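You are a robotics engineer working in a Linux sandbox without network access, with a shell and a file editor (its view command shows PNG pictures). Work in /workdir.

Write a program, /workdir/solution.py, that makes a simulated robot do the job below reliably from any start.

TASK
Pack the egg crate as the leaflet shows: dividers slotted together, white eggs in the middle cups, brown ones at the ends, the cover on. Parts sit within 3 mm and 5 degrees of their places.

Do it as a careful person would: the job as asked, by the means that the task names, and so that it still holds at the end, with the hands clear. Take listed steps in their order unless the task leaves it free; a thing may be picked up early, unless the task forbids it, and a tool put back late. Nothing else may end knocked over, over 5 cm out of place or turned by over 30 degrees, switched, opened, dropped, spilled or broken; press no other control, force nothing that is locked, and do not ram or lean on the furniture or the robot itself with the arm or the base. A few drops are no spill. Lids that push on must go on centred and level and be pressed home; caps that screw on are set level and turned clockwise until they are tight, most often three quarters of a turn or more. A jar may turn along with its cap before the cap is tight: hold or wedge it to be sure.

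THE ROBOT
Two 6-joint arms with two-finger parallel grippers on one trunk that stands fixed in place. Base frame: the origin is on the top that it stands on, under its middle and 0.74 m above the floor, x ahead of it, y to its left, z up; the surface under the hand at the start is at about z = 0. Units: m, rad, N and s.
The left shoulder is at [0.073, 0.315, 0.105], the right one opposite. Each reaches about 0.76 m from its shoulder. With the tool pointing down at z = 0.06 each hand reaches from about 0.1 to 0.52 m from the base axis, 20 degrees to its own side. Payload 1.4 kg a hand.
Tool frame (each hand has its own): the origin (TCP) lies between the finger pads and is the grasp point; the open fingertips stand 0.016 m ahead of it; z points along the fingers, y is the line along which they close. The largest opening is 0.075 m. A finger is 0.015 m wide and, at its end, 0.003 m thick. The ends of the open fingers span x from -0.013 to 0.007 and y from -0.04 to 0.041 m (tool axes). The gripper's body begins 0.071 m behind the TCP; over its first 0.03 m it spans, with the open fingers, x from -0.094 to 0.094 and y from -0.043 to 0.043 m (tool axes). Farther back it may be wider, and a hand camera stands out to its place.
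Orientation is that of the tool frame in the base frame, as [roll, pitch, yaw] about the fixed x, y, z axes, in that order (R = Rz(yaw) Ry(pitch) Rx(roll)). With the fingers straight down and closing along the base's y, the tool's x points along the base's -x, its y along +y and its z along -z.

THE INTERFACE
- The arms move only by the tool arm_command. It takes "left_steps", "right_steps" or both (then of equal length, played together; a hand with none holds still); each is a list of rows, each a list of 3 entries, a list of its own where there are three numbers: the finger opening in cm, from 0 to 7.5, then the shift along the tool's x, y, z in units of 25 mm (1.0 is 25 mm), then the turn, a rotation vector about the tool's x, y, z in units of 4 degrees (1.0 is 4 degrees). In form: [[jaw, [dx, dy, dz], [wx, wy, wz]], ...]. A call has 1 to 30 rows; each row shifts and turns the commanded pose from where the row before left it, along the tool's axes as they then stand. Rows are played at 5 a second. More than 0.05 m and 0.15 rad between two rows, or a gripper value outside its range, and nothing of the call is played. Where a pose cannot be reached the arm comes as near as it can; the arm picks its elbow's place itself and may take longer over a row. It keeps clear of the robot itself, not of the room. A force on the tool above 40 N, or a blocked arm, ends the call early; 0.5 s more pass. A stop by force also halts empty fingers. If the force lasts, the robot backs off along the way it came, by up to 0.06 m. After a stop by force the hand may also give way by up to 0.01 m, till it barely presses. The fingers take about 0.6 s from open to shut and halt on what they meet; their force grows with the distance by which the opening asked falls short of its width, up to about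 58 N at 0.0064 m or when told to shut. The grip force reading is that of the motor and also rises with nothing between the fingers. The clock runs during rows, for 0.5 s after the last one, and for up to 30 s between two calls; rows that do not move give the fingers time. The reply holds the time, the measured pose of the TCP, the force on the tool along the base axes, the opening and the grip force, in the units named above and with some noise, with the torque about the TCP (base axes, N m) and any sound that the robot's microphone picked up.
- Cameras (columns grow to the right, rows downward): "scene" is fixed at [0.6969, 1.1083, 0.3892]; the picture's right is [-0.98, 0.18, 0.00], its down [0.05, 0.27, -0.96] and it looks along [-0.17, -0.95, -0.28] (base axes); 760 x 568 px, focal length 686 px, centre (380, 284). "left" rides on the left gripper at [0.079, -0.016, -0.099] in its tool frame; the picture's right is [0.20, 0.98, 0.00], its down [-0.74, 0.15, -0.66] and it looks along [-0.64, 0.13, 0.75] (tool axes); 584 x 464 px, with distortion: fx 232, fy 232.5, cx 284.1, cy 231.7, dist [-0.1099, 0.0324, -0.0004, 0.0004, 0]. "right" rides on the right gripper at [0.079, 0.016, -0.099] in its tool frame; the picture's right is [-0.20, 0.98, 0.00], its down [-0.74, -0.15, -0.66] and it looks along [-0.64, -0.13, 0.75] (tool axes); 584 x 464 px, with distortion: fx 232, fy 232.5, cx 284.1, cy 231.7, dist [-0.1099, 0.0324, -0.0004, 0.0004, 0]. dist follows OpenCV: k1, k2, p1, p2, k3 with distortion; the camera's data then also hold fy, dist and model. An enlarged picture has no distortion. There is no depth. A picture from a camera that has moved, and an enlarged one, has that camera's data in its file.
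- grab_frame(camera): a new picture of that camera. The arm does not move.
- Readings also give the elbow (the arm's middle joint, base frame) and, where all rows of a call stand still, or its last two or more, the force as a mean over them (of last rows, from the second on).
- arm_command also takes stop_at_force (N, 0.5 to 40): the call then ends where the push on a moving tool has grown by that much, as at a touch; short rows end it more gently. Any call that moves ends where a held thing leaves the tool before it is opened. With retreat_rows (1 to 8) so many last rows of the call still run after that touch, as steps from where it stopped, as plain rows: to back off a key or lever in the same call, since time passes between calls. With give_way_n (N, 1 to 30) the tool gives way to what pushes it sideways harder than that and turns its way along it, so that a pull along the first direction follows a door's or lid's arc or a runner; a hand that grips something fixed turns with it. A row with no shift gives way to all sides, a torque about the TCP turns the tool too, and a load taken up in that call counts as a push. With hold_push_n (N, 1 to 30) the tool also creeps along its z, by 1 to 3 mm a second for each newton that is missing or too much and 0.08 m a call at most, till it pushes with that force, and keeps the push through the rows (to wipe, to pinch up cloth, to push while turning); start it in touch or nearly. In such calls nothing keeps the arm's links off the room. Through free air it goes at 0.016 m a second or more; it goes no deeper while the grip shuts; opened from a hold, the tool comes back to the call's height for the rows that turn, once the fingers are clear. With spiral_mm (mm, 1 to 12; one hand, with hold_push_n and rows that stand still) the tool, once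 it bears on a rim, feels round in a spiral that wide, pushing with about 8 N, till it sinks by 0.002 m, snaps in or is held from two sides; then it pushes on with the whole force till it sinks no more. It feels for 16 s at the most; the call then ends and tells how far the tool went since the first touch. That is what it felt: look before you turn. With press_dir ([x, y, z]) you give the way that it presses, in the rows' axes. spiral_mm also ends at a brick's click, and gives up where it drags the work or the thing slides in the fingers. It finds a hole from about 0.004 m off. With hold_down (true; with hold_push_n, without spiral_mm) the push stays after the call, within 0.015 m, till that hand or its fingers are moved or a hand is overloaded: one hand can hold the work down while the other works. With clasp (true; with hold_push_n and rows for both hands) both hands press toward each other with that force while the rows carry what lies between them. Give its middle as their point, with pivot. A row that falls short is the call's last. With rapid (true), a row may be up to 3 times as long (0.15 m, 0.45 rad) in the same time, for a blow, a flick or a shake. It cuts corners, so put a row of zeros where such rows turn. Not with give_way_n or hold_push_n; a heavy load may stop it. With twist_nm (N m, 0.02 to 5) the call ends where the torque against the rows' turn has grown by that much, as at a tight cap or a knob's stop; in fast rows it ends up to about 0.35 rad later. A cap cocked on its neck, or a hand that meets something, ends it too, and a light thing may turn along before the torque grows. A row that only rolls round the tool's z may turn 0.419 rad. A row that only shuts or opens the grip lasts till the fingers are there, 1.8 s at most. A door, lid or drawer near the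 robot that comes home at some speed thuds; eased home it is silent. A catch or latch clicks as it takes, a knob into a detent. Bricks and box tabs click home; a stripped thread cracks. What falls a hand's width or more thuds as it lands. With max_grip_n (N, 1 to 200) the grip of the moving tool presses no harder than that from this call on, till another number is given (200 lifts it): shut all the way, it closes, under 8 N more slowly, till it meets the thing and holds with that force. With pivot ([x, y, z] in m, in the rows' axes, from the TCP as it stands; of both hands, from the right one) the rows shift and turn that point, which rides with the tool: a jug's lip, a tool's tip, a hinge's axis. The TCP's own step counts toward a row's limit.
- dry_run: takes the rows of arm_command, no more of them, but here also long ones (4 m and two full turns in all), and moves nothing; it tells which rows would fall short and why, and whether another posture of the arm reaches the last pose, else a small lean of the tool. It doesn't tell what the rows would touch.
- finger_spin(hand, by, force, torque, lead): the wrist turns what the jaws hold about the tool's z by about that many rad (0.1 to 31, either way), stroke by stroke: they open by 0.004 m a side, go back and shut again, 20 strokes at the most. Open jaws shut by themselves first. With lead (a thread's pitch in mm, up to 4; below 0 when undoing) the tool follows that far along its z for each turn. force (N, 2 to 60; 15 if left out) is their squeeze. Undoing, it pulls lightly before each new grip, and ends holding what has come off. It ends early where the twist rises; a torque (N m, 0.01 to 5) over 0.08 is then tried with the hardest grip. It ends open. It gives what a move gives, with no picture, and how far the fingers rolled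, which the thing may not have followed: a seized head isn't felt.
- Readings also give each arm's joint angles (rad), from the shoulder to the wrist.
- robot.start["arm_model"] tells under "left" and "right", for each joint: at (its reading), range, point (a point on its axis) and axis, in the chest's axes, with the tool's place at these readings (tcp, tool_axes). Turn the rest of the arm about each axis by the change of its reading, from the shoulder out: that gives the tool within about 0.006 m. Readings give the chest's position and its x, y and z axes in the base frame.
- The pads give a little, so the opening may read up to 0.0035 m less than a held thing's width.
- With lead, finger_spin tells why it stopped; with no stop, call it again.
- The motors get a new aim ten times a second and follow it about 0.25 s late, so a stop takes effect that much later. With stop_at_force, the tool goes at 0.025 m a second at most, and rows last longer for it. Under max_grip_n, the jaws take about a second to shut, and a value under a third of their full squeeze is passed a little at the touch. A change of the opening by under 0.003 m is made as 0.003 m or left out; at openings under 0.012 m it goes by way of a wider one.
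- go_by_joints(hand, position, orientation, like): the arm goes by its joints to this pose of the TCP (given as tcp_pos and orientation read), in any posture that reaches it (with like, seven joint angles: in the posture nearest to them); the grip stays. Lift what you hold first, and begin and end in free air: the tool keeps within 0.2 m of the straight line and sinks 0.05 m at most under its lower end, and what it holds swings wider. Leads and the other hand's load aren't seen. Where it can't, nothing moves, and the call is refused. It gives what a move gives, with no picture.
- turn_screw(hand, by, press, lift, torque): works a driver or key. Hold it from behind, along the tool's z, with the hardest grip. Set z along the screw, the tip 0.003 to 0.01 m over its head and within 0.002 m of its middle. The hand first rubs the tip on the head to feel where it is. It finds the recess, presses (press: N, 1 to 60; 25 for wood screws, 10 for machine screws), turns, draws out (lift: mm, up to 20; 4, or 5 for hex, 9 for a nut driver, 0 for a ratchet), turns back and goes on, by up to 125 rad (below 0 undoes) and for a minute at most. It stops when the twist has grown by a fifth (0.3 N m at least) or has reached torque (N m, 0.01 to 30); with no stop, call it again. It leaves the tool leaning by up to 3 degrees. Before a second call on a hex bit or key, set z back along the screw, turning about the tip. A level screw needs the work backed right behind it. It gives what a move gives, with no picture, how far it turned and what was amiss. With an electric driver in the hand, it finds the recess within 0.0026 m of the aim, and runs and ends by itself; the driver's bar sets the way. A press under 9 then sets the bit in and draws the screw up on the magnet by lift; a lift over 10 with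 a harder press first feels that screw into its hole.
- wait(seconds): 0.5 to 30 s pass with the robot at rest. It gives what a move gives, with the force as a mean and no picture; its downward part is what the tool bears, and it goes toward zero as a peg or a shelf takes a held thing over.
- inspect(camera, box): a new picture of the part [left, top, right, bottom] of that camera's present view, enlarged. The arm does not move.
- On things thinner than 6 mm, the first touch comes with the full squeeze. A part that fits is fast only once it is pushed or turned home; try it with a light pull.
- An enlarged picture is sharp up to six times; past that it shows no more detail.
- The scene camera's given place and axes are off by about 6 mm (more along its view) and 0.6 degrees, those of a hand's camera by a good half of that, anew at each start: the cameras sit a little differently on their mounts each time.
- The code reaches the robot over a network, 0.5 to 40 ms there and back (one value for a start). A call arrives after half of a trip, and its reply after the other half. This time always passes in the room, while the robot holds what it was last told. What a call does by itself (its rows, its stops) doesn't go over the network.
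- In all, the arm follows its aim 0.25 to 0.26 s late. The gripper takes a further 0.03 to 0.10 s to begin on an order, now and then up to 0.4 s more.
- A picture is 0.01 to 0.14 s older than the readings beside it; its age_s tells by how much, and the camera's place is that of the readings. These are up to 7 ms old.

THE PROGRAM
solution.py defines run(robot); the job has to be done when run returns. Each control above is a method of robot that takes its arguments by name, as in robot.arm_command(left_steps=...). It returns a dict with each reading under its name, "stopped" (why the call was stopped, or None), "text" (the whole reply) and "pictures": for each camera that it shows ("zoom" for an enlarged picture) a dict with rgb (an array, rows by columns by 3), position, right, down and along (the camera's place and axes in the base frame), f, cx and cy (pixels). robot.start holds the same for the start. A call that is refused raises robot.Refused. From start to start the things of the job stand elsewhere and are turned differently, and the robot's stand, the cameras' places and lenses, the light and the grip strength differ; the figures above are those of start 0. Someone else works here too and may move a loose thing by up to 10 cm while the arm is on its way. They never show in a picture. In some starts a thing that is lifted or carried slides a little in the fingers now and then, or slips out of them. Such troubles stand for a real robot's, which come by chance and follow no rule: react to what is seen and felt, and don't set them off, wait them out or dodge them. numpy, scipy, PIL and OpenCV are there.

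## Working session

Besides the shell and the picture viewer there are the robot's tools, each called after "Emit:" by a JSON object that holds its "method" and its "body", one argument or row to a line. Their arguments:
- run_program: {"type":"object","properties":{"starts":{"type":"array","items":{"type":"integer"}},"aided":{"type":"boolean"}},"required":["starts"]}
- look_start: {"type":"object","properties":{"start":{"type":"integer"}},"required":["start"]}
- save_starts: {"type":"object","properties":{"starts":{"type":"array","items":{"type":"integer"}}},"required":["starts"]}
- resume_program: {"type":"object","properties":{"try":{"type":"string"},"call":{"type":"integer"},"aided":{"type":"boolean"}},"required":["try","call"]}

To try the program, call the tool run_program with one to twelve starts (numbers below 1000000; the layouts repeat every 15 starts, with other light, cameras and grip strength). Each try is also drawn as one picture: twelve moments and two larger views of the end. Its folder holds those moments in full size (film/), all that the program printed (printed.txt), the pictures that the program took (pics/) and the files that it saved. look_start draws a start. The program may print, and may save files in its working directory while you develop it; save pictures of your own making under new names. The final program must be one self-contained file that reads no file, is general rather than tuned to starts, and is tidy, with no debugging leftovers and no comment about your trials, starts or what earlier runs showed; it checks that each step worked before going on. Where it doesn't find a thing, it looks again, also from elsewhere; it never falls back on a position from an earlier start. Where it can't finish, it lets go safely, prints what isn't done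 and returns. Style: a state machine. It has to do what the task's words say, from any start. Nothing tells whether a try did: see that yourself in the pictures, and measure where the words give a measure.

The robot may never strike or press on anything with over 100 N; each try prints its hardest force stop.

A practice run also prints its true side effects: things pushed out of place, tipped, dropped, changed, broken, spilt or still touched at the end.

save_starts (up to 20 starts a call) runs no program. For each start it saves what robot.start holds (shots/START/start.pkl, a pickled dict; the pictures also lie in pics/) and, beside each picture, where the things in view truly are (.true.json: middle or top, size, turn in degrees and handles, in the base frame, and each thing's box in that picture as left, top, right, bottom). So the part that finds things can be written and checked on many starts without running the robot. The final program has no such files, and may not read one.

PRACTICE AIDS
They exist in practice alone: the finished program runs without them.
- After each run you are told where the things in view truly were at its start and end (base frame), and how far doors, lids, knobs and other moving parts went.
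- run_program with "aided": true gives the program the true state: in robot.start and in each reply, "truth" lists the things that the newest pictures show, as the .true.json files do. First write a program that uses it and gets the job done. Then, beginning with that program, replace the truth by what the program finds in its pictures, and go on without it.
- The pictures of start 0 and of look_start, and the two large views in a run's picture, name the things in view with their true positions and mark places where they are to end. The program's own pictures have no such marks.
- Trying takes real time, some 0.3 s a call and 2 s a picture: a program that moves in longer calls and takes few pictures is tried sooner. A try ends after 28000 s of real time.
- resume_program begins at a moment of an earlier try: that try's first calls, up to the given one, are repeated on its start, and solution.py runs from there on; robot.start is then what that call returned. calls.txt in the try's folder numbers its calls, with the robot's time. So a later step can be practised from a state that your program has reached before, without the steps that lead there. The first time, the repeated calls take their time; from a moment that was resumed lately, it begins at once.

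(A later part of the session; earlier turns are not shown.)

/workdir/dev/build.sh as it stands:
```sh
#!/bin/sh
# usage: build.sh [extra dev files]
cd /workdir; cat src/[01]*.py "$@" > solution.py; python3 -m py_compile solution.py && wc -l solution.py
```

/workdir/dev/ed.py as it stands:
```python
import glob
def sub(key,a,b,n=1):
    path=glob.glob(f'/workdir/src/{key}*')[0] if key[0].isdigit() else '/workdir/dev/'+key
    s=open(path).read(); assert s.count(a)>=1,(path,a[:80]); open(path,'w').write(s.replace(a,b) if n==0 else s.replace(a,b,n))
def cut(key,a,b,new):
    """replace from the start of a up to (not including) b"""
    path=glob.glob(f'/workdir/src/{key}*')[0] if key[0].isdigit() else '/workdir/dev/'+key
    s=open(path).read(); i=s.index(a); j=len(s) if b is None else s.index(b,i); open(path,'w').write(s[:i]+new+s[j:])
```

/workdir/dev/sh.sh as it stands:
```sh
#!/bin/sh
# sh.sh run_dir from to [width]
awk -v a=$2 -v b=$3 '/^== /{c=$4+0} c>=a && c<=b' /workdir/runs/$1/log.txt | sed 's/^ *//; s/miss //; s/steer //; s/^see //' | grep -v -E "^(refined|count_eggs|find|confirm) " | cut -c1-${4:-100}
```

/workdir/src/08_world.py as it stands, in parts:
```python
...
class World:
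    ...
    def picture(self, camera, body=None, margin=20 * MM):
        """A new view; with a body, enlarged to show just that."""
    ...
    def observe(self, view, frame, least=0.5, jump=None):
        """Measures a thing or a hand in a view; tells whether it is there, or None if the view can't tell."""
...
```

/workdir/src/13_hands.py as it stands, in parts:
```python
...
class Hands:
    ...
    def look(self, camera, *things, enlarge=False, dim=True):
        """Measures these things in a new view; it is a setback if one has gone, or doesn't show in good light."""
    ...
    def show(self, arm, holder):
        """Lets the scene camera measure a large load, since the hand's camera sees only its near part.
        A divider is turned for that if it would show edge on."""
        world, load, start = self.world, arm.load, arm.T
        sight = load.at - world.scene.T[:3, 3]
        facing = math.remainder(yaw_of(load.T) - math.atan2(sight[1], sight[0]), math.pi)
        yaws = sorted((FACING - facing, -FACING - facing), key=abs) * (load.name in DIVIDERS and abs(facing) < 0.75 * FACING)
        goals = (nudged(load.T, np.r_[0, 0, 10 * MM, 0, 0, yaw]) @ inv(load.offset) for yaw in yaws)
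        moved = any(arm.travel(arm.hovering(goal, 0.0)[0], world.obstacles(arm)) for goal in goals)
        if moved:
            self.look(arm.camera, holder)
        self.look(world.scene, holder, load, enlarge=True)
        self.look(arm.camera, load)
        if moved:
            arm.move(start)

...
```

Emit:
{"method": "run_program", "body": {
  "starts": [37,43,45,46,47,48],
  "aided": true
}}

```text
start 37: the program ran to its end; ended at 489 s after 364 calls; force stops 0; side effects: none; picture: runs/054_start37/film.png
truly, at the start (base frame, m): egg crate middle [0.435, 0.182, 0.014], turned 41.0 degrees; long divider middle [0.583, 0.364, 0.019], turned -135.0 degrees; short divider middle [0.52, 0.428, 0.019], turned -135.0 degrees; short divider middle [0.552, 0.396, 0.019], turned -135.0 degrees; brown hen egg middle [0.211, -0.056, 0.038], turned -135.0 degrees; white hen egg middle [0.267, -0.001, 0.038], turned -135.0 degrees; brown hen egg middle [0.156, -0.111, 0.038], turned -135.0 degrees; brown hen egg middle [0.211, 0.054, 0.038], turned -135.0 degrees; white hen egg middle [0.101, -0.056, 0.038], turned -135.0 degrees; brown hen egg middle [0.156, -0.001, 0.038], turned -135.0 degrees; crate cover middle [0.774, 0.342, 0.047], turned 122.0 degrees; leaflet middle [0.525, -0.143, 0.133], turned -131.0 degrees
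truly, at the end (base frame, m): egg crate middle [0.435, 0.182, 0.014], turned 41.0 degrees; long divider middle [0.435, 0.181, 0.024], turned -139.0 degrees; short divider middle [0.457, 0.201, 0.024], turned 131.0 degrees; short divider middle [0.412, 0.162, 0.024], turned 131.0 degrees; brown hen egg middle [0.41, 0.12, 0.041], turned -79.0 degrees; white hen egg middle [0.455, 0.159, 0.041], turned -94.0 degrees; brown hen egg middle [0.5, 0.199, 0.041], turned -64.0 degrees; brown hen egg middle [0.37, 0.165, 0.041], turned -79.0 degrees; white hen egg middle [0.415, 0.205, 0.041], turned -64.0 degrees; brown hen egg middle [0.461, 0.244, 0.041], turned -79.0 degrees; crate cover middle [0.434, 0.182, 0.058], turned 41.0 degrees; leaflet middle [0.525, -0.143, 0.133], turned -131.0 degrees
setbacks 0 reseats 0 open [] calls 364 cpu 83

start 43: the program ran to its end; ended at 539 s after 402 calls; force stops 0; side effects: none; picture: runs/054_start43/film.png
truly, at the start (base frame, m): egg crate middle [0.329, 0.21, 0.014], turned 101.0 degrees; long divider middle [0.583, 0.364, 0.019], turned -135.0 degrees; short divider middle [0.52, 0.428, 0.019], turned -135.0 degrees; short divider middle [0.552, 0.396, 0.019], turned -135.0 degrees; brown hen egg middle [0.211, -0.056, 0.038], turned -135.0 degrees; white hen egg middle [0.267, -0.001, 0.038], turned -135.0 degrees; brown hen egg middle [0.253, -0.202, 0.028], turned -48.0 degrees; brown hen egg middle [0.211, 0.054, 0.038], turned -135.0 degrees; white hen egg middle [0.101, -0.056, 0.038], turned -135.0 degrees; brown hen egg middle [0.156, -0.001, 0.038], turned -135.0 degrees; crate cover middle [0.724, 0.17, 0.047], turned -125.0 degrees; leaflet middle [0.522, -0.124, 0.133],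 turned -135.0 degrees
truly, at the end (base frame, m): egg crate middle [0.329, 0.21, 0.014], turned 101.0 degrees; long divider middle [0.329, 0.21, 0.024], turned 101.0 degrees; short divider middle [0.335, 0.181, 0.024], turned -169.0 degrees; short divider middle [0.323, 0.239, 0.024], turned -169.0 degrees; brown hen egg middle [0.347, 0.274, 0.041], turned -94.0 degrees; white hen egg middle [0.358, 0.216, 0.041], turned -110.0 degrees; brown hen egg middle [0.31, 0.146, 0.041], turned 2.0 degrees; brown hen egg middle [0.288, 0.263, 0.041], turned -110.0 degrees; white hen egg middle [0.299, 0.204, 0.041], turned -79.0 degrees; brown hen egg middle [0.369, 0.156, 0.041], turned -93.0 degrees; crate cover middle [0.328, 0.209, 0.058], turned 100.0 degrees; leaflet middle [0.522, -0.124, 0.133], turned -135.0 degrees
setbacks 0 reseats 0 open [] calls 402 cpu 99

start 45: the program ran to its end; ended at 480 s after 361 calls; force stops 0; side effects: none; picture: runs/054_start45/film.png
truly, at the start (base frame, m): egg crate middle [0.414, 0.224, 0.014], turned 123.0 degrees; long divider middle [0.619, 0.4, 0.019], turned -135.0 degrees; short divider middle [0.555, 0.463, 0.019], turned -135.0 degrees; short divider middle [0.587, 0.431, 0.019], turned -135.0 degrees; brown hen egg middle [0.247, -0.021, 0.038], turned -135.0 degrees; white hen egg middle [0.302, 0.035, 0.038], turned -135.0 degrees; brown hen egg middle [0.192, -0.076, 0.038], turned -135.0 degrees; brown hen egg middle [0.247, 0.09, 0.038], turned -135.0 degrees; white hen egg middle [0.136, -0.021, 0.038], turned -135.0 degrees; brown hen egg middle [0.192, 0.035, 0.038], turned -135.0 degrees; crate cover middle [0.762, 0.174, 0.047], turned -95.0 degrees; leaflet middle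 [0.516, -0.177, 0.133], turned -133.0 degrees
truly, at the end (base frame, m): egg crate middle [0.414, 0.224, 0.014], turned 123.0 degrees; long divider middle [0.414, 0.224, 0.024], turned 123.0 degrees; short divider middle [0.431, 0.198, 0.024], turned -147.0 degrees; short divider middle [0.398, 0.249, 0.024], turned -147.0 degrees; brown hen egg middle [0.422, 0.157, 0.041], turned -88.0 degrees; white hen egg middle [0.389, 0.208, 0.041], turned -101.0 degrees; brown hen egg middle [0.472, 0.19, 0.041], turned -71.0 degrees; brown hen egg middle [0.357, 0.258, 0.041], turned -101.0 degrees; white hen egg middle [0.439, 0.24, 0.041], turned -70.0 degrees; brown hen egg middle [0.407, 0.291, 0.041], turned -86.0 degrees; crate cover middle [0.414, 0.224, 0.058], turned -57.0 degrees; leaflet middle [0.516, -0.177, 0.133], turned -133.0 degrees
setbacks 0 reseats 0 open [] calls 361 cpu 82

start 46: the program ran to its end; ended at 485 s after 366 calls; force stops 0; side effects: none; picture: runs/054_start46/film.png
truly, at the start (base frame, m): egg crate middle [0.403, 0.153, 0.014], turned -126.0 degrees; long divider middle [0.583, 0.435, 0.019], turned -135.0 degrees; short divider middle [0.52, 0.499, 0.019], turned -135.0 degrees; short divider middle [0.552, 0.467, 0.019], turned -135.0 degrees; brown hen egg middle [0.211, 0.015, 0.038], turned -135.0 degrees; white hen egg middle [0.267, 0.07, 0.038], turned -135.0 degrees; brown hen egg middle [0.156, -0.04, 0.038], turned -135.0 degrees; brown hen egg middle [0.211, 0.125, 0.038], turned -135.0 degrees; white hen egg middle [0.101, 0.015, 0.038], turned -135.0 degrees; brown hen egg middle [0.156, 0.07, 0.038], turned -135.0 degrees; crate cover middle [0.758, 0.305, 0.047], turned 93.0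 degrees; leaflet middle [0.516, -0.074, 0.133], turned -126.0 degrees
truly, at the end (base frame, m): egg crate middle [0.403, 0.153, 0.014], turned -126.0 degrees; long divider middle [0.403, 0.153, 0.024], turned -126.0 degrees; short divider middle [0.42, 0.177, 0.024], turned 144.0 degrees; short divider middle [0.385, 0.128, 0.024], turned 143.0 degrees; brown hen egg middle [0.414, 0.219, 0.041], turned -156.0 degrees; white hen egg middle [0.379, 0.171, 0.041], turned -81.0 degrees; brown hen egg middle [0.392, 0.087, 0.041], turned -51.0 degrees; brown hen egg middle [0.344, 0.122, 0.041], turned -82.0 degrees; white hen egg middle [0.427, 0.135, 0.041], turned 39.0 degrees; brown hen egg middle [0.463, 0.183, 0.041], turned -51.0 degrees; crate cover middle [0.402, 0.153, 0.058], turned 54.0 degrees; leaflet middle [0.516, -0.074, 0.133], turned -126.0 degrees
setbacks 1 reseats 0 open [] calls 366 cpu 79

start 47: the program ran to its end; ended at 472 s after 381 calls; force stops 0; side effects: none; picture: runs/054_start47/film.png
truly, at the start (base frame, m): egg crate middle [0.405, 0.184, 0.014], turned -94.0 degrees; long divider middle [0.583, 0.364, 0.019], turned -135.0 degrees; short divider middle [0.52, 0.428, 0.019], turned -135.0 degrees; short divider middle [0.552, 0.396, 0.019], turned -135.0 degrees; brown hen egg middle [0.211, -0.056, 0.038], turned -135.0 degrees; white hen egg middle [0.267, -0.001, 0.038], turned -135.0 degrees; brown hen egg middle [0.156, -0.111, 0.038], turned -135.0 degrees; brown hen egg middle [0.211, 0.054, 0.038], turned -135.0 degrees; white hen egg middle [0.101, -0.056, 0.038], turned -135.0 degrees; brown hen egg middle [0.156, -0.001, 0.038], turned -135.0 degrees; crate cover middle [0.778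, 0.288, 0.047], turned -179.0 degrees; leaflet middle [0.57, -0.136, 0.133], turned -134.0 degrees
truly, at the end (base frame, m): egg crate middle [0.404, 0.184, 0.014], turned -94.0 degrees; long divider middle [0.404, 0.184, 0.024], turned 86.0 degrees; short divider middle [0.402, 0.154, 0.024], turned 176.0 degrees; short divider middle [0.406, 0.213, 0.024], turned 176.0 degrees; brown hen egg middle [0.438, 0.242, 0.041], turned -108.0 degrees; white hen egg middle [0.434, 0.182, 0.041], turned -124.0 degrees; brown hen egg middle [0.43, 0.122, 0.041], turned -109.0 degrees; brown hen egg middle [0.378, 0.246, 0.041], turned -124.0 degrees; white hen egg middle [0.374, 0.186, 0.041], turned -109.0 degrees; brown hen egg middle [0.37, 0.126, 0.041], turned -109.0 degrees; crate cover middle [0.403, 0.184, 0.058], turned 86.0 degrees
setbacks 1 reseats 0 open [] calls 381 cpu 83

start 48: the program ran to its end; ended at 641 s after 457 calls; force stops 0; side effects: none; picture: runs/054_start48/film.png
truly, at the start (base frame, m): egg crate middle [0.463, 0.164, 0.014], turned 70.0 degrees; long divider middle [0.583, 0.435, 0.019], turned -135.0 degrees; short divider middle [0.52, 0.499, 0.019], turned -135.0 degrees; short divider middle [0.552, 0.467, 0.019], turned -135.0 degrees; brown hen egg middle [0.211, 0.015, 0.038], turned -135.0 degrees; white hen egg middle [0.267, 0.07, 0.038], turned -135.0 degrees; brown hen egg middle [0.03, -0.159, 0.021], turned -45.0 degrees; brown hen egg middle [0.211, 0.125, 0.038], turned -135.0 degrees; white hen egg middle [0.101, 0.015, 0.038], turned -135.0 degrees; brown hen egg middle [0.156, 0.07, 0.038], turned -135.0 degrees; crate cover middle [0.803, 0.331, 0.047], turned 13.0 degrees;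 leaflet middle [0.544, -0.077, 0.133], turned -135.0 degrees
truly, at the end (base frame, m): egg crate middle [0.462, 0.164, 0.014], turned 70.0 degrees; long divider middle [0.462, 0.164, 0.024], turned -110.0 degrees; short divider middle [0.472, 0.192, 0.024], turned 160.0 degrees; short divider middle [0.452, 0.136, 0.024], turned 160.0 degrees; brown hen egg middle [0.511, 0.21, 0.041], turned -51.0 degrees; white hen egg middle [0.435, 0.175, 0.041], turned -65.0 degrees; brown hen egg middle [0.47, 0.097, 0.041], turned 17.0 degrees; brown hen egg middle [0.414, 0.118, 0.041], turned -65.0 degrees; white hen egg middle [0.491, 0.154, 0.041], turned -65.0 degrees; brown hen egg middle [0.455, 0.23, 0.041], turned -140.0 degrees; crate cover middle [0.461, 0.164, 0.058], turned 70.0 degrees; leaflet middle [0.544, -0.077, 0.133], turned -135.0 degrees
setbacks 4 reseats 1 open [] calls 457 cpu 138
```

```bash
cd /workdir; python3 dev/sum.py 54; mkdir -p bak/src_054; cp src/* bak/src_054/
```

```text
#### 054_start37
[[] leaf 4/0.7 cove 6/-0.2 crat 4/0.3 long 4/0.3 b4 b4 w4 w4 b5 b5] L:long/25 <5 pecks> L:short/15 <5 pecks> L:short/15 <13 pecks> L:white/10 L:white/10 L:brown/10 L:brown/10 L:brown/10 L:brown/10 INSP l0/0.4 s0/0.2 s0/0.4 b1/1.3 b1/0.3 w0/0.6 w1/1.1 b1/1.3 b1/1.9 L:cover/50(END 774,348,0->spot 340,360) L:cover/10(HANDLE 340,360,0->cover 438,186) 
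  *362 The crate is packed.*
#### 054_start43
[[] leaf 3/-0.2 cove 3/0.2 crat 3/-0.2 long 3/-0.0 b2 b2 w2 w3 b2 b5(tilt 5/0 h-65)] L:long/20 <5 pecks> L:short/15 <6 pecks> L:short/15 <5 pecks> EXAM(b,,None,0/1.3) R:brown/20(SHELL 250,-203,29->brown 307,145) L:white/10 L:white/10 L:brown/10 L:brown/10 L:brown/10 INSP l0/0.2 s0/0.1 s0/0.2 b1/0.9 b2/1.6 w0/0.9 w0/0.4 b1/1.1 b1/1.4 L:cover/45(END 721,170,-0->spot 310,480) L:cover/10(HANDLE 311,481,-0->cover 323,209) 
  *400 The crate is packed.*
#### 054_start45
[[] leaf 11/0.5 cove 17/0.4 crat 15/0.3 long 14/0.1 b12 w12 b12 b13 w13 b13] L:long/35 <5 pecks> L:short/25 <6 pecks> L:short/25 <8 pecks> L:white/10 L:white/10 L:brown/10 L:brown/10 L:brown/10 L:brown/10 INSP l0/0.4 s0/0.1 s0/0.2 b1/2.1 w0/1.5 b1/0.6 b1/0.7 w0/0.4 b1/2.5 DRAG@278 L:cover/45(END 698,188,0->spot 370,480) L:cover/15(HANDLE 370,480,-0->cover 409,226) 
  *359 The crate is packed.*
#### 054_start46
[[] leaf 4/-0.1 cove 4/0.6 crat 4/-0.6 long 1/0.1 b4 w4 b4 b4 w4 b4] L:long/25 <8 pecks> L:short/20 L:short/15 <6 pecks> L:white/10 L:white/10 L:brown/0 L:brown/10 L:brown/10 L:brown/10 INSP l0/0.5 s0/0.1 s0/0.1 b2/2.8 w2/2.2 b1/1.2 b2/1.9 w1/0.8 b1/2.1 L:cover/50(END 755,310,0->spot 340,390) L:cover/10(HANDLE 340,390,0->cover 403,154) 
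  *326 the grip on the cover one failed.* L:cover/10(HANDLE 340,390,0->cover 402,155) 
  *364 The crate is packed.*
#### 054_start47
[[] leaf 13/0.8 cove 11/0.4 crat 10/0.5 long 10/0.5 b12 b12 w13 w12 b13 b14] L:long/25 J:long 
  *32 the long one doesn't go in.* <6 pecks> <8 pecks> L:short/20 L:short/15 <5 pecks> L:white/10 L:white/10 L:brown/10 L:brown/10 L:brown/10 L:brown/10 INSP l0/0.4 s0/0.2 s0/0.1 b1/1.3 b0/1.2 w1/1.1 w0/0.1 b1/0.7 b0/0.9 L:cover/70(HANDLE_FROM_AFAR 788,292,-0->spot 400,510) L:cover/15(HANDLE 400,510,0->cover 415,184) 
  *379 The crate is packed.*
#### 054_start48
[[] leaf 3/-0.1 cove 5/0.2 crat 3/-0.4 long 5/-0.2 b4 w3 b3 b4 w3 b2(tilt 75/84 h42)] L:long/25 <5 pecks> L:short/20 <8 pecks> L:short/15 <6 pecks> EXAM(b,,None,84/84.0) R:brown/34(SHELL 32,-158,21->brown 473,96) 
  *150 !! right hand would fall short row 2, 3 (row 2: the arm would meet the* 
  *150 the right arm finds no free way.* R:brown/4(SHELL 32,-160,21->egg 159,-41) 
  *158 !! right hand would fall short row 2, 3 (row 2: the arm would meet the* 
  *158 the right arm finds no free way.* L:brown/36(SHELL 32,-160,21->brown 459,229) 
  *164 !! left hand out of reach, approached as far as the arm can row 3 (row* 
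  *164 the left arm stopped: it fell short.* R:brown/37(SHELL 32,-159,21->brown 473,96) 
  *173 !! right hand would fall short row 3 (row 3: the arm would meet the ro* 
  *173 the right arm finds no free way.* R:brown/37(SHELL 32,-159,21->brown 473,96) L:white/10 L:white/10 L:brown/10 L:brown/10 L:brown/20 
  *340 The brown one doesn't sit well.* INSP l0/0.1 s0/0.3 s0/0.2 b3/3.3 w2/2.5 b2/1.5 b1/1.6 w2/1.9 b6/6.0 L:brown/24(SHELL_TIGHTLY 472,96,41->brown 473,96) INSP l0/0.2 s0/0.3 s0/0.1 b3/3.4 w2/2.5 b2/1.6 b1/1.7 w2/2.1 b1/1.1 L:cover/70(HANDLE_FROM_AFAR 807,328,-0->spot 340,570) L:cover/5(HANDLE 341,571,-0->cover 465,161) 
  *455 The crate is packed.*
```

```bash
cd /workdir && sh dev/sh.sh 054_start47 20 60 130 | grep -v -E "^v[0-9]+ (left|right) (left|right|rack|board|cover|leaflet)" | head -50; echo; sh dev/sh.sh 054_start46 326 345 120 | head -30
```

```text
== put call 32 cpu 18
v16 left crate: s0.89 n503 (-0.0 -3.6 0.5 | -0.14 0.02 -0.18)
HELD long est-true [-0.51  0.67  0.67] yaw 0.6 tilt 1/0.7
v17 left crate: s0.93 n526 (0.0 0.3 -0.4 | 0.08 0.25 0.04)
HELD long est-true [-0.62  0.39  0.74] yaw -0.0 tilt 1/0.6
v18 scene crate: s0.86 n610 (0.2 0.6 0.3 | -0.00 0.01 0.02)
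v18 scene long: s0.71 n220 (-0.3 0.1 -0.8 | 0.43 0.33 -0.04)
HELD long est-true [-0.74  0.29  0.08] yaw -0.0 tilt 1/0.7
v19 left long: s0.52 n80 (-0.1 -0.1 0.0 | -0.02 0.00 -0.09)
v19 left long wide: s0.67 n107 (-1.7 0.5 5.0 | -1.92 -1.11 -0.78)
JUMP long
v20 left crate: s0.88 n505 (0.4 -0.0 0.1 | 0.01 0.07 -0.03)
HELD long est-true [-0.99 -0.77  5.16] yaw 0.2 tilt 2/0.1
z 36.0 (-0.2 -0.8 -20.1 | -0.04 0.02 -0.13) drop 16.4 Fz 0.7
v21 left crate: s0.84 n489 (-0.1 -0.2 -0.4 | 0.05 0.01 -0.02)
z 31.0 (-0.2 -0.0 0.0 | 0.00 0.00 -0.10) drop 11.4 Fz 5.9
z 28.9 (0.2 0.7 -7.2 | 0.24 -0.00 0.04) drop 8.7 Fz 2.5
v22 left crate: s0.85 n459 (0.2 0.6 -0.1 | 0.09 -0.00 0.00)
z 28.7 (0.2 0.8 -0.0 | 0.00 -0.00 0.07) drop 9.1 Fz 2.8
z 21.7 (0.5 -0.4 -4.3 | -0.11 -0.13 0.04) drop 8.8 Fz 0.5
z 15.7 (0.5 -0.2 -2.0 | -0.06 -0.09 0.03) drop 14.2 Fz 1.4
Setback: the long one doesn't go in.
== recover call 56 cpu 21
== choose call 57 cpu 21
== put call 57 cpu 21
v23 left crate: s0.90 n497 (-0.2 0.7 0.4 | -0.12 -0.06 0.41)
HELD long est-true [-1.67 -0.65  4.58] yaw -0.3 tilt 0/0.3
v24 left crate: s0.93 n539 (-0.5 -1.3 -0.2 | 0.00 0.09 -0.15)
HELD long est-true [-0.59 -1.17  3.95] yaw 0.0 tilt 1/0.4
v25 scene crate: s0.87 n617 (-0.1 -0.1 0.2 | 0.01 -0.01 -0.08)
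v25 scene long: s0.63 n195 (0.5 -2.0 -4.7 | -0.73 0.74 0.43)
HELD long est-true [ 1.1  -0.36 -0.66] yaw 0.4 tilt 1/0.8
v26 left long: s0.53 n88 (0.2 1.1 0.6 | 0.12 -0.32 -0.18)
v26 left long wide: s0.63 n95 (-1.0 -0.6 7.5 | -3.93 -1.35 -1.15)
v27 left crate: s0.87 n502 (0.2 0.1 0.0 | 0.03 0.06 -0.03)
HELD long est-true [-0.57  0.04 -0.12] yaw -0.1 tilt 0/0.2
z 34.9 (-0.9 0.4 -19.1 | 0.17 0.02 0.05) drop 14.1 Fz 1.0
v28 left crate: s0.85 n467 (0.2 -0.2 -0.0 | -0.00 -0.00 0.02)
z 27.0 (-0.4 0.0 0.0 | 0.00 0.00 0.09) drop 6.3 Fz 4.5
z 26.3 (0.0 -0.3 -6.1 | -0.02 0.08 0.07) drop 7.7 Fz 2.7
v29 left crate: s0.87 n515 (-0.1 -0.0 -0.2 | 0.01 -0.02 -0.01)
z 26.6 (-0.2 -0.4 -0.0 | -0.00 0.00 0.02) drop 5.8 Fz 3.1
z 23.5 (0.4 0.2 -5.0 | 0.03 -0.01 0.08) drop 6.2 Fz -0.6
z 19.8 (0.5 0.3 -3.5 | 0.02 -0.05 0.08) drop 9.8 Fz -0.5
z 12.2 (0.2 0.3 -0.5 | 0.03 -0.03 -0.07) drop 13.2 Fz 0.1
z 10.8 (0.1 0.0 0.1 | 0.07 0.11 -0.12) drop 13.2 Fz 8.6
grip (0.012,) -> 12.1 0.2
v30 left crate: s0.91 n547 (-0.1 -0.1 0.4 | -0.01 -0.14 0.04)
v30 left long: s0.54 n174 (0.1 -1.2 0.4 | 0.02 -0.42 0.13)
v30 left long wide: s0.55 n179 (0.8 2.4 -2.7 | 6.50 -0.85 1.01)

== choose call 326 cpu 70
PLAN left cover at [339.69 390.13   0.09] BY_HANDLE cost 1.06 tilt 10 -> cover [402.96 154.5   10.78]
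== take call 326 cpu 70
v91 left left: s0.73 n109 (-0.1 -0.1 0.0 | 0.01 -0.00 -0.01)
v91 left cover: s0.72 n344 (2.4 -1.2 -1.3 | 0.22 -0.30 -0.21)
v92 left cover: s0.71 n321 (0.1 0.2 0.3 | 0.11 0.47 0.29)
grip (0, 200) -> 25.2 52.4
grip (0.044,) -> 44.2 0.1
Setback: the grip on the cover one failed.
== recover call 336 cpu 72
== choose call 337 cpu 72
PLAN left cover at [339.88 390.06   0.03] BY_HANDLE cost 1.46 tilt 10 -> cover [402.34 155.22  10.8 ]
== take call 337 cpu 72
v93 left left: s0.68 n102 (-0.1 -0.1 -0.0 | 0.01 -0.00 -0.01)
v93 left cover: s0.69 n327 (0.5 0.1 -0.6 | 0.07 -0.07 -0.16)
v94 left cover: s0.66 n314 (-0.6 0.1 0.5 | -0.01 0.33 0.34)
grip (0, 200) -> 15.6 51.9
v95 left cover: s0.73 n318 (0.5 0.8 2.2 | 0.67 0.12 0.13)
cover TRUE d[-2.61  2.28  0.23] tilt 1 (est 1.1)
```

```bash
cd /workdir && cat src/11_plan.py
```

```text
# ---------------------------------------------------------------- choosing holds

class Handling:
    """One way to take a kind of thing. `holds` are tool poses in its frame, each with a cost; `turns` are
    the turns that leave the thing looking the same."""

    def __init__(self, holds, turns, width, opening, release, force, lift, least=1 * MM):
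        self.holds, self.costs = np.array([T for T, _ in holds]), np.array([cost for _, cost in holds])
        self.turns = np.array([flat(0, 0, 2 * math.pi * k / turns) for k in range(turns)])
        self.width, self.opening, self.release = width, opening, release
        self.force, self.lift, self.least = force, lift, least

    def lift_for(self, place):
        return 85 * MM if place.kind == "cover" else self.lift


def pinch(tip, R):
    """The tool pose with these axes whose fingertips reach down to this point."""
    return pose(R, tip - R[:, 2] * TIP + Z * 6 * MM * abs(R[2, 0]))


def egg_holds(sideways=0.0, cost=0.0):
    """Across the widest part of the shell, from above to well below it."""
    holds = []
    for tilt in np.arange(-90, 131, 10) * DEG:
        R = down(0, tilt)
        holds.append((pose(R, mm(0, sideways, 3.5) - R @ mm(-3.5, 0, 8)), cost))
    return holds


def tilts(low, high):
    return np.arange(low, high + 1, 5) * DEG


BY_EDGE = Handling([(pinch(mm(x, 0, 13), down(0, tilt)), abs(x) / 125)
                    for tilt in tilts(-15, 45) for x in (0, -8, 8, -15, 15)], 2, 4 * MM, 34 * MM, 12 * MM, 200, 55 * MM)
BY_SHELL = Handling(egg_holds(), 24, 43 * MM, 60 * MM, 52 * MM, 14, 55 * MM)
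BY_SHELL_TIGHTLY = Handling(egg_holds(cost=1), 24, 43 * MM, 50 * MM, 50 * MM, 14, 55 * MM, least=-4 * MM)
BY_HANDLE, BY_HANDLE_FROM_AFAR = (
    Handling([(pinch(mm(x, 0, z), down(0, tilt)), abs(x) / 40) for tilt in steep for x in offsets],
             2, 16 * MM, 44 * MM, 40 * MM, 200, 45 * MM)
    for steep, offsets, z in ((tilts(-20, 35), (0, 8, -8), 75), (tilts(0, 70), (0, -8, -20), 78)))
BY_END = Handling([(pinch(mm(x, y, 50), down(math.pi / 2, tilt)), 1.5)
                   for tilt in tilts(0, 55) for x in (-101.5, 101.5) for y in (-34, -28, -22, 30, 38)],
                  2, 6 * MM, 30 * MM, 26 * MM, 200, 40 * MM, least=3 * MM)
BY_SLAT = Handling([(pinch(mm(x, 0, 58), down(0, tilt)), 0.6 + abs(x) / 60)
                    for tilt in tilts(0, 65) for x in (-50, -62, -74)], 2, 26 * MM, 48 * MM, 44 * MM, 200, 40 * MM, least=3 * MM)
BY_SIDE = Handling([(pinch(mm(x, y, 56), down(0, tilt)), 1.8 + abs(x) / 100)
                    for tilt in tilts(0, 65) for x in (0, -25, -50) for y in (-63.5, 63.5)],
                   2, 22 * MM, 44 * MM, 40 * MM, 200, 40 * MM, least=3 * MM)
# The first ways bring a thing to its goal; the others will do to bring it nearer.
HANDLINGS = {"long": [BY_EDGE], "short": [BY_EDGE], "white": [BY_SHELL, BY_SHELL_TIGHTLY], "brown": [BY_SHELL, BY_SHELL_TIGHTLY],
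             "cover": [BY_HANDLE, BY_HANDLE_FROM_AFAR, BY_SLAT, BY_END, BY_SIDE]}
# Under this cost no other way is looked for.
EASY = 2.2


def leans(thing):
    """The ways in which a thing may rest on its way, the upright one first: an egg may lean in a cup."""
    angles = np.array([0, 15, -15, 30, -30, 45, -45] if thing.name in EGGS else [0]) * DEG
    return [leaning(turn(Y * lean)) for lean in angles]


class Plan:
    """Which arm takes which thing by which hold, and in which place and pose it leaves it."""

    def __init__(self, cost, arm, thing, handling, hold, place, rest):
        self.cost, self.arm, self.thing, self.handling, self.hold = cost, arm, thing, handling, hold
        self.origin, self.place, self.rest = thing.T, place, rest


def cheapest(plans):
    return min((plan for plan in plans if plan and np.isfinite(plan.cost)), key=lambda plan: plan.cost, default=None)


def likeness(tools, others, scale):
    """For each tool pose, about how many of the others lie within this scale of it."""
    miss = (tools[:, None] - np.reshape(others, (-1, 4, 4))) * (0.2, 0.2, 0.2, 1)
    return np.exp(-(miss ** 2).sum((2, 3)) / scale ** 2).sum(1)


class Planner:
    """Rates tool poses by the room that the joints and the hand have there."""

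    def __init__(self, world):
        self.world, self.failed = world, []

    def rate(self, arm, tools, width, lift, bodies, least, enough=8 * MM, pivot=None):
        """The cost of coming down to each of these tool poses; infinite where it can't be done."""
        shape, tools = tools.shape[:-2], tools.reshape(-1, 4, 4)
        q = arm.joints(tools)
        cost, some = np.full(len(tools), np.inf), np.flatnonzero(slack(q) > 0.06)
        cost[some] = 2 * np.maximum(0, 0.45 - slack(q[some])) + 0.15 * np.abs(q[some, 4:]).sum(1)
        cost[some] += 3 * np.maximum(0, STRETCHED + 0.25 - q[some, 2])
        cost[some] += 0.6 * np.maximum(0, np.arccos(-tools[some, 2, 2].clip(-1, 1)) - 10 * DEG)
        cost[some] += 0.4 * likeness(tools[some], self.failed, 60 * MM)
        tight, bodies = np.zeros(len(tools)), [*bodies, PARKED[-arm.side]]
        for height in (0, 20 * MM, lift):
            if len(some):
                raised = arm.hovering(tools[some], height, pivot)
                clear = arm.clearance(raised, width, bodies, cap=enough + height / 2)
                tight[some] = np.maximum(tight[some], 1 - (clear - height / 4) / enough)
                cost[some] += 2 * likeness(raised, arm.refused, 50 * MM)
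                fits = (clear > least) & (slack(arm.joints(raised)) > 0.03)
                cost[some[~fits]], some = np.inf, some[fits]
        return (cost + tight).reshape(shape)

    def put_costs(self, arm, thing, handling, holds, place):
        """The cost of putting the thing in a place, for each of the holds and each of its turns."""
        tools, middle = place.T @ handling.turns @ holds[:, None], place.T[:3, 3]
        least, bodies = min(handling.least, 0.0) / 4 + 0.5 * MM, self.world.standing(thing)
        cost = self.rate(arm, tools, handling.release, handling.lift_for(place), bodies, least, pivot=middle)
        return cost + np.linalg.norm(middle - shoulder(arm.side))

    def pick_costs(self, arm, thing, T, handling):
        """The cost of taking a thing at pose T, for each of the holds and each of its turns."""
        tools = T @ handling.turns @ handling.holds[:, None]
        bodies = self.world.standing(thing) + [Body(thing.shape, T)] * (thing is self.world.cover)
        return self.rate(arm, tools, handling.opening, handling.lift, bodies, handling.least) + 4 * tools[..., 2, 1] ** 2

    def plan(self, thing, T, handlings, places, lean=np.eye(4)):
        """The cheapest way to take a thing from pose T to one of these places, each given with a cost."""
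        plans = []
        for arm, handling in itertools.product(self.world.arms, handlings):
            pick = self.pick_costs(arm, thing, T, handling)
            some = np.flatnonzero(np.isfinite(pick).any(1))
            for place, extra in places if len(some) else ():
                put = self.put_costs(arm, thing, handling, lean @ handling.holds[some], place)
                total = handling.costs[some] + pick[some].min(1) + put.min(1) + extra
                k = total.argmin()
                hold = handling.turns[pick[some[k]].argmin()] @ handling.holds[some[k]]
                plans.append(Plan(total[k], arm, thing, handling, hold, place, place.T @ handling.turns[put[k].argmin()] @ lean))
        return cheapest(plans)

    def can_take(self, thing):
        return any(np.isfinite(self.pick_costs(arm, thing, thing.T, handling)).any()
                   for arm in self.world.arms for handling in HANDLINGS[thing.name])

    def direct(self, thing, goals, T=None):
        """A plan that takes a thing straight to one of its goals, or None."""
        for handling in HANDLINGS[thing.name][:2 if thing.name in EGGS else 1]:
            if plan := self.plan(thing, thing.T if T is None else T, [handling], goals):
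                return plan

    def by_way_of(self, thing, rests, goals):
        """A plan that takes a thing to one of these rests from which it can go on to a goal, or None.
        Its cost is that of both moves."""
        plans = []
        for lean in leans(thing):
            left = rests
            while plan := self.plan(thing, thing.T, HANDLINGS[thing.name], left, lean):
                if onward := self.direct(thing, goals, plan.rest):
                    plan.cost += onward.cost + 0.5
                    plans.append(plan)
                    break
                left = [rest for rest in left if rest[0] is not plan.place]
        return cheapest(plans)

    def seat(self, arm, handling, places):
        """The best of these places for the load as it lies in the hand and the turn that it gets there, or None."""
        hold, options = inv(arm.load.offset), []
        squared = flat(0, 0, math.atan2(hold[0, 1], hold[1, 1]) * (arm.load.name in EGGS))
        for n, lean in enumerate(leans(arm.load)):
            for place, extra in places:
                costs = self.put_costs(arm, arm.load, handling, (lean @ squared @ hold)[None], place)[0]
                options.append((costs.min() + extra + (n and 1.5 + n / 10), place, handling.turns[costs.argmin()] @ lean @ squared))
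            cost, place, spin = min(options, key=lambda option: option[0])
            if cost < EASY:
                break
        return (place, spin) if np.isfinite(cost) else None

    # ---- the cover, where it stands too far away

    def table_spots(self, views, count=40):
        """Places for the cover, each with a cost, that show as bare table and are in easy reach."""
        world, cover = self.world, self.world.cover
        grid = np.stack(np.meshgrid(np.arange(0.1, 1.0, 0.01), np.arange(-0.9, 1.1, 0.01), 0.0, indexing="ij"), -1)[:, :, 0]
        bare, bodies = np.zeros(grid.shape[:2], bool), world.standing(cover)
        for view in views:
            bare |= Tones(view, world.occluders(view)).bare(grid)
        bare = cv2.morphologyEx(bare.astype(np.uint8), cv2.MORPH_CLOSE, np.ones((3, 3))) > 0
        bare |= np.all(np.abs(apply(inv(cover.T), grid)) < mm(125, 95, 50), axis=-1)
        for body in bodies:
            bare &= body.distance(grid + Z * 4 * MM, 30 * MM) > 25 * MM
        spots = np.array([flat(x, y, yaw) for x, y, _ in grid[::3, ::3][bare[::3, ::3]] for yaw in np.arange(12) * 15 * DEG])
        outline = np.array([(x, y, 0, 1) for x in np.linspace(-0.105, 0.105, 9) for y in np.linspace(-0.075, 0.075, 7)])
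        cells = np.round(((spots @ outline.T)[:, :2].swapaxes(1, 2) - grid[0, 0, :2]) / 0.01).astype(int)
        cells = np.clip(cells + 1, 0, bare.shape)
        spots = spots[np.pad(bare[:-1, :-1], 1)[cells[..., 0], cells[..., 1]].all(1)]
        tools = spots[:, None] @ BY_HANDLE.turns @ pinch(mm(0, 0, 115), down(0, 15 * DEG))
        ease = np.max([slack(arm.joints(tools)).max(1) for arm in world.arms], axis=0)
        costs = np.linalg.norm(spots[:, :3, 3] - cover.at, axis=1) + 3 * np.maximum(0, 0.4 - ease)
        chosen = []
        for k in np.argsort(costs):
            if ease[k] > 0.15 and len(chosen) < count and all(distance_between(spots[k], spots[i]) > 70 * MM for i in chosen):
                chosen.append(k)
        return [(Place(Table, "spot", spots[k]), costs[k]) for k in chosen]

    def hook(self):
        """An arm, its tool's pose on the cover and a pull that draws the cover nearer."""
        world, cover, options = self.world, self.world.cover, []
        bodies = world.standing(cover)
        outline = apply(cover.T, cover.shape.points[cover.shape.points[:, 2] < 10 * MM])
        tips = apply(cover.T, [mm(x, s * y, z) for x in range(-80, 81, 20) for y in (18, 24, 32) for s in (-1, 1)
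                               for z in (59, 62, 65)])
        for arm, aside in itertools.product(world.arms, (0, 20 * DEG, -20 * DEG)):
            toward = unit(turn(Z * aside) @ (shoulder(arm.side) - cover.at) * (1, 1, 0))
            ways = [(tilt, roll) for tilt in tilts(20, 70) for roll in (0, -math.pi / 2, math.pi / 2)]
            axes = [down(math.atan2(-toward[1], -toward[0]), tilt) @ turn(Z * roll) for tilt, roll in ways]
            tools = np.array([[pose(R, tip - R[:, 2] * TIP) for R in axes] for tip in tips])
            cost = self.rate(arm, tools, 0.0, 40 * MM, bodies + [cover.body()], 0.0, enough=4 * MM)
            cost += [tilt + 0.1 * abs(roll) for tilt, roll in ways]
            cost += 8 * np.abs(np.cross(tips - cover.at, toward)[:, 2:]) + 120 * tips[:, 2:] + abs(aside)
            tools, cost = tools[np.isfinite(cost)], cost[np.isfinite(cost)]
            for length in mm(30, 50, 70) if len(tools) else ():
                if min(body.distance(outline + toward * length, 30 * MM).min() for body in bodies) < 12 * MM:
                    break
                catches = arm.clearance(pose(p=toward * 18 * MM) @ tools, 0.0, [cover.body()]) < 0
                total = np.where(catches, cost, np.inf) + self.rate(arm, pose(p=toward * length) @ tools, 0.0, 40 * MM, bodies, 6 * MM)
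                options.append((total.min() - 15 * length, arm, inv(cover.T) @ tools[total.argmin()], toward * length))
        best = min(options, key=lambda option: option[0], default=[np.inf])
        if not np.isfinite(best[0]):
            raise Setback("the cover is out of reach")
        return best[1:]
```

```bash
cd /workdir && python3 - <<'E'
exec(open('/workdir/dev/ed.py').read())
sub('13','''        self.look(arm.camera, load)
        if moved:''','''        world.observe(world.picture(arm.camera), load, 0.42)
        if moved:''')
sub('11','(0, 8, -8), 75)','(0, 8, -8), 77)')
E
cat src/08_world.py; sh dev/build.sh dev/hooks.py dev/job.py
```

```text
# ---------------------------------------------------------------- the scene

FIT_DOUBT = spread(0.15 * MM, 0.06 * DEG)
EGGS, DIVIDERS = ("brown", "white", "egg"), ("long", "short")
EGG_PIVOT = mm(0, 0, -7.8)


def leaning(axes):
    """The pose on its cup of an egg with these axes."""
    return pose(axes, -EGG_PIVOT[2] * axes[:, 2] * (1, 1, 0))


def seat_doubt(kind, T, placed):
    """How closely a thing at pose T follows its slot or cup. An egg tilts about a point under its middle."""
    if kind in DIVIDERS:
        return turned(spread(mm(0.5 if placed else 1, 0.4, 0.2), np.array([0.7 if placed else 2, 0.1, 0.5]) * DEG), T)
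    if kind in EGGS:
        tilt = 3 * DEG + angle(T[:3, 2], Z) / 5 if placed else 1 * DEG
        return about(spread(0.15 * MM, tilt), T[:3, :3] @ -EGG_PIVOT)
    return resting(1 * MM, 0.5 * DEG)


class World:
    """The robot, its cameras and the things that it knows of. Until a cup of the egg board has been
    seen, a stand-in "egg" sits in it."""

    def __init__(self, robot):
        self.robot, self.chart, self.things = robot, Map(), []
        self.scene = SceneCamera(robot, self.chart)
        self.arms = [Arm(robot, self.chart, name) for name in SIDES]
        self.large = [self.add(name) for name in ("leaflet", "cover", "crate", "board", "rack")]
        self.leaflet, self.cover, self.crate, self.board, self.rack = self.large
        self.slots = [Place(self.rack, kind, T) for kind, T in RACK_SLOTS]
        self.cups = [Place(self.board, "egg", pose(p=cup)) for cup in BOARD_CUPS]
        self.goals = [Place(self.crate, kind, T) for kind, T in CRATE_SLOTS]
        self.goals += [Place(self.crate, "brown" if cup[0] else "white", pose(p=cup)) for cup in CRATE_CUPS]
        self.goals.append(Place(self.crate, "cover", pose(p=Z * FLOOR_Z)))
        for place in self.slots + self.cups:
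            self.seat(self.add(place.kind), place, place.offset)

    def add(self, name):
        self.things.append(Thing(self.chart, name))
        return self.things[-1]

    def seat(self, thing, place, T, placed=False):
        thing.put(place.holder, T, seat_doubt(thing.name, T, placed), place)

    def named(self, *names):
        return [thing for thing in self.things if thing.name in names and thing.found]

    def occupant(self, place):
        return next((thing for thing in self.things if thing.place is place and thing.found), None)

    def other(self, arm):
        return self.arms[arm is self.arms[0]]

    def contents(self, thing):
        return [other for other in self.things if other.holder is thing and other.found]

    def whole(self, thing):
        """The shape of a thing with all that sits in it."""
        parts = [Body(part.shape, part.offset) for part in self.contents(thing)]
        return Group([Body(thing.shape, np.eye(4)), *parts]) if parts else thing.shape

    def bodies(self, *but):
        return [thing.body() for thing in self.things if thing.known and thing not in but]

    def standing(self, *but):
        """All that stands still: the things, the trunk and, once it is known, the wall that the robot faces."""
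        walls = []
        for fixture in (self.board, self.rack):
            if fixture.known:
                back = fixture.T[:3, 1] * np.sign(fixture.T[0, 1])
                foot = fixture.at + back * FROM_WALL[fixture.name]
                walls.append(Body(WALL, flat(foot[0], foot[1], math.atan2(back[1], back[0]))))
        return self.bodies(*but) + TRUNK + walls[:1]

    def obstacles(self, arm, *but):
        """What this arm and its load must keep clear of."""
        return self.standing(arm.load, *but) + self.other(arm).bodies(ARM_SPACING)

    def occluders(self, view, *but):
        bodies = self.bodies(*but) + TRUNK
        for arm in self.arms:
            if arm.camera is not view.camera:
                bodies += arm.bodies()
            elif arm not in but:
                bodies.append(arm.body())
        return bodies

    def picture(self, camera, body=None, margin=20 * MM):
        """A new view; with a body, enlarged to show just that."""
        if body is None:
            return camera.took(View(self.robot.grab_frame(camera=camera.name)["pictures"][camera.name]))
        whole = copy.copy(camera.whole)
        whole.T = camera.T
        corners = apply(body.T, body.shape.corners)
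        pixels, size = whole.project(corners), np.array([whole.width, whole.height])
        low, high = np.clip(pixels.min(0), 0, size), np.clip(pixels.max(0), 0, size)
        half = size / 2 * np.clip(((high - low + 2 * margin * whole.scale(corners.mean(0))) / size).max(), 1 / 6, 1)
        middle = np.clip((low + high) / 2, half, size - half)
        box = [int(value) for value in (*(middle - half), *(middle + half))]
        return camera.took(View(self.robot.inspect(camera=camera.name, box=box)["pictures"]["zoom"]))

    def search(self, view, frame, extra=0.0):
        """Finds a thing or a hand in a view, within its doubt and this much more."""
        view.T = view.camera.T
        doubt = self.chart.doubt(frame, view.camera) + extra
        body, contents = frame.body(), [] if frame in self.arms else self.contents(frame)
        others = self.occluders(view, frame, *contents)
        if not contents:
            return search_pose(view, body, doubt, others)
        T = search_pose(view, Body(self.whole(frame), body.T), doubt, others).T
        return self.fit_alone(view, frame, T, doubt, others)

    def fit_alone(self, view, thing, T, doubt, others):
        """Fits a thing that lies about pose T by its own edges, without those of its contents."""
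        others = others + [Body(part.shape, T @ part.offset) for part in self.contents(thing)]
        return fit_pose(view, Body(thing.shape, T), 2 * doubt, others, reaches=(2, 1.5))

    def accept(self, view, frame, fit, jump=None):
        """Enters a fit into the map. A thing that lies well outside its doubt is taken to have made a `jump`;
        if it is screwed down, the hand has."""
        noise = np.linalg.inv(fit.info + np.linalg.inv(spread(0.1, 1.0)))
        miss, noise = gap(frame.T, fit.T) + noise @ fit.pull, 9 * noise + FIT_DOUBT
        if jump is not None and miss @ np.linalg.solve(self.chart.doubt(frame, view.camera) + noise, miss) > 25:
            (view.camera.arm if frame in (self.board, self.rack) else frame).loosen(jump)
        self.chart.update(frame, view.camera, miss, noise)
        view.T = view.camera.T

    def observe(self, view, frame, least=0.5, jump=None):
        """Measures a thing or a hand in a view; tells whether it is there, or None if the view can't tell."""
        fit = self.search(view, frame)
        if jump is not None and fit.support < least + 0.2 and fit.expected:
            wider = self.search(view, frame, jump)
            lowest = [apply(T, frame.shape.points)[:, 2].min() for T in (wider.T, frame.place.T)] if frame.place else (0, 0)
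            sunk = lowest[0] < lowest[1] - 2 * MM
            fit = wider if wider.support > max(fit.support, least) + 0.12 and not sunk else fit
        if fit.support >= least:
            self.accept(view, frame, fit, jump)
            return True
        return False if fit.expected >= (30 if frame.name in EGGS else 120) else None
2615 solution.py
```

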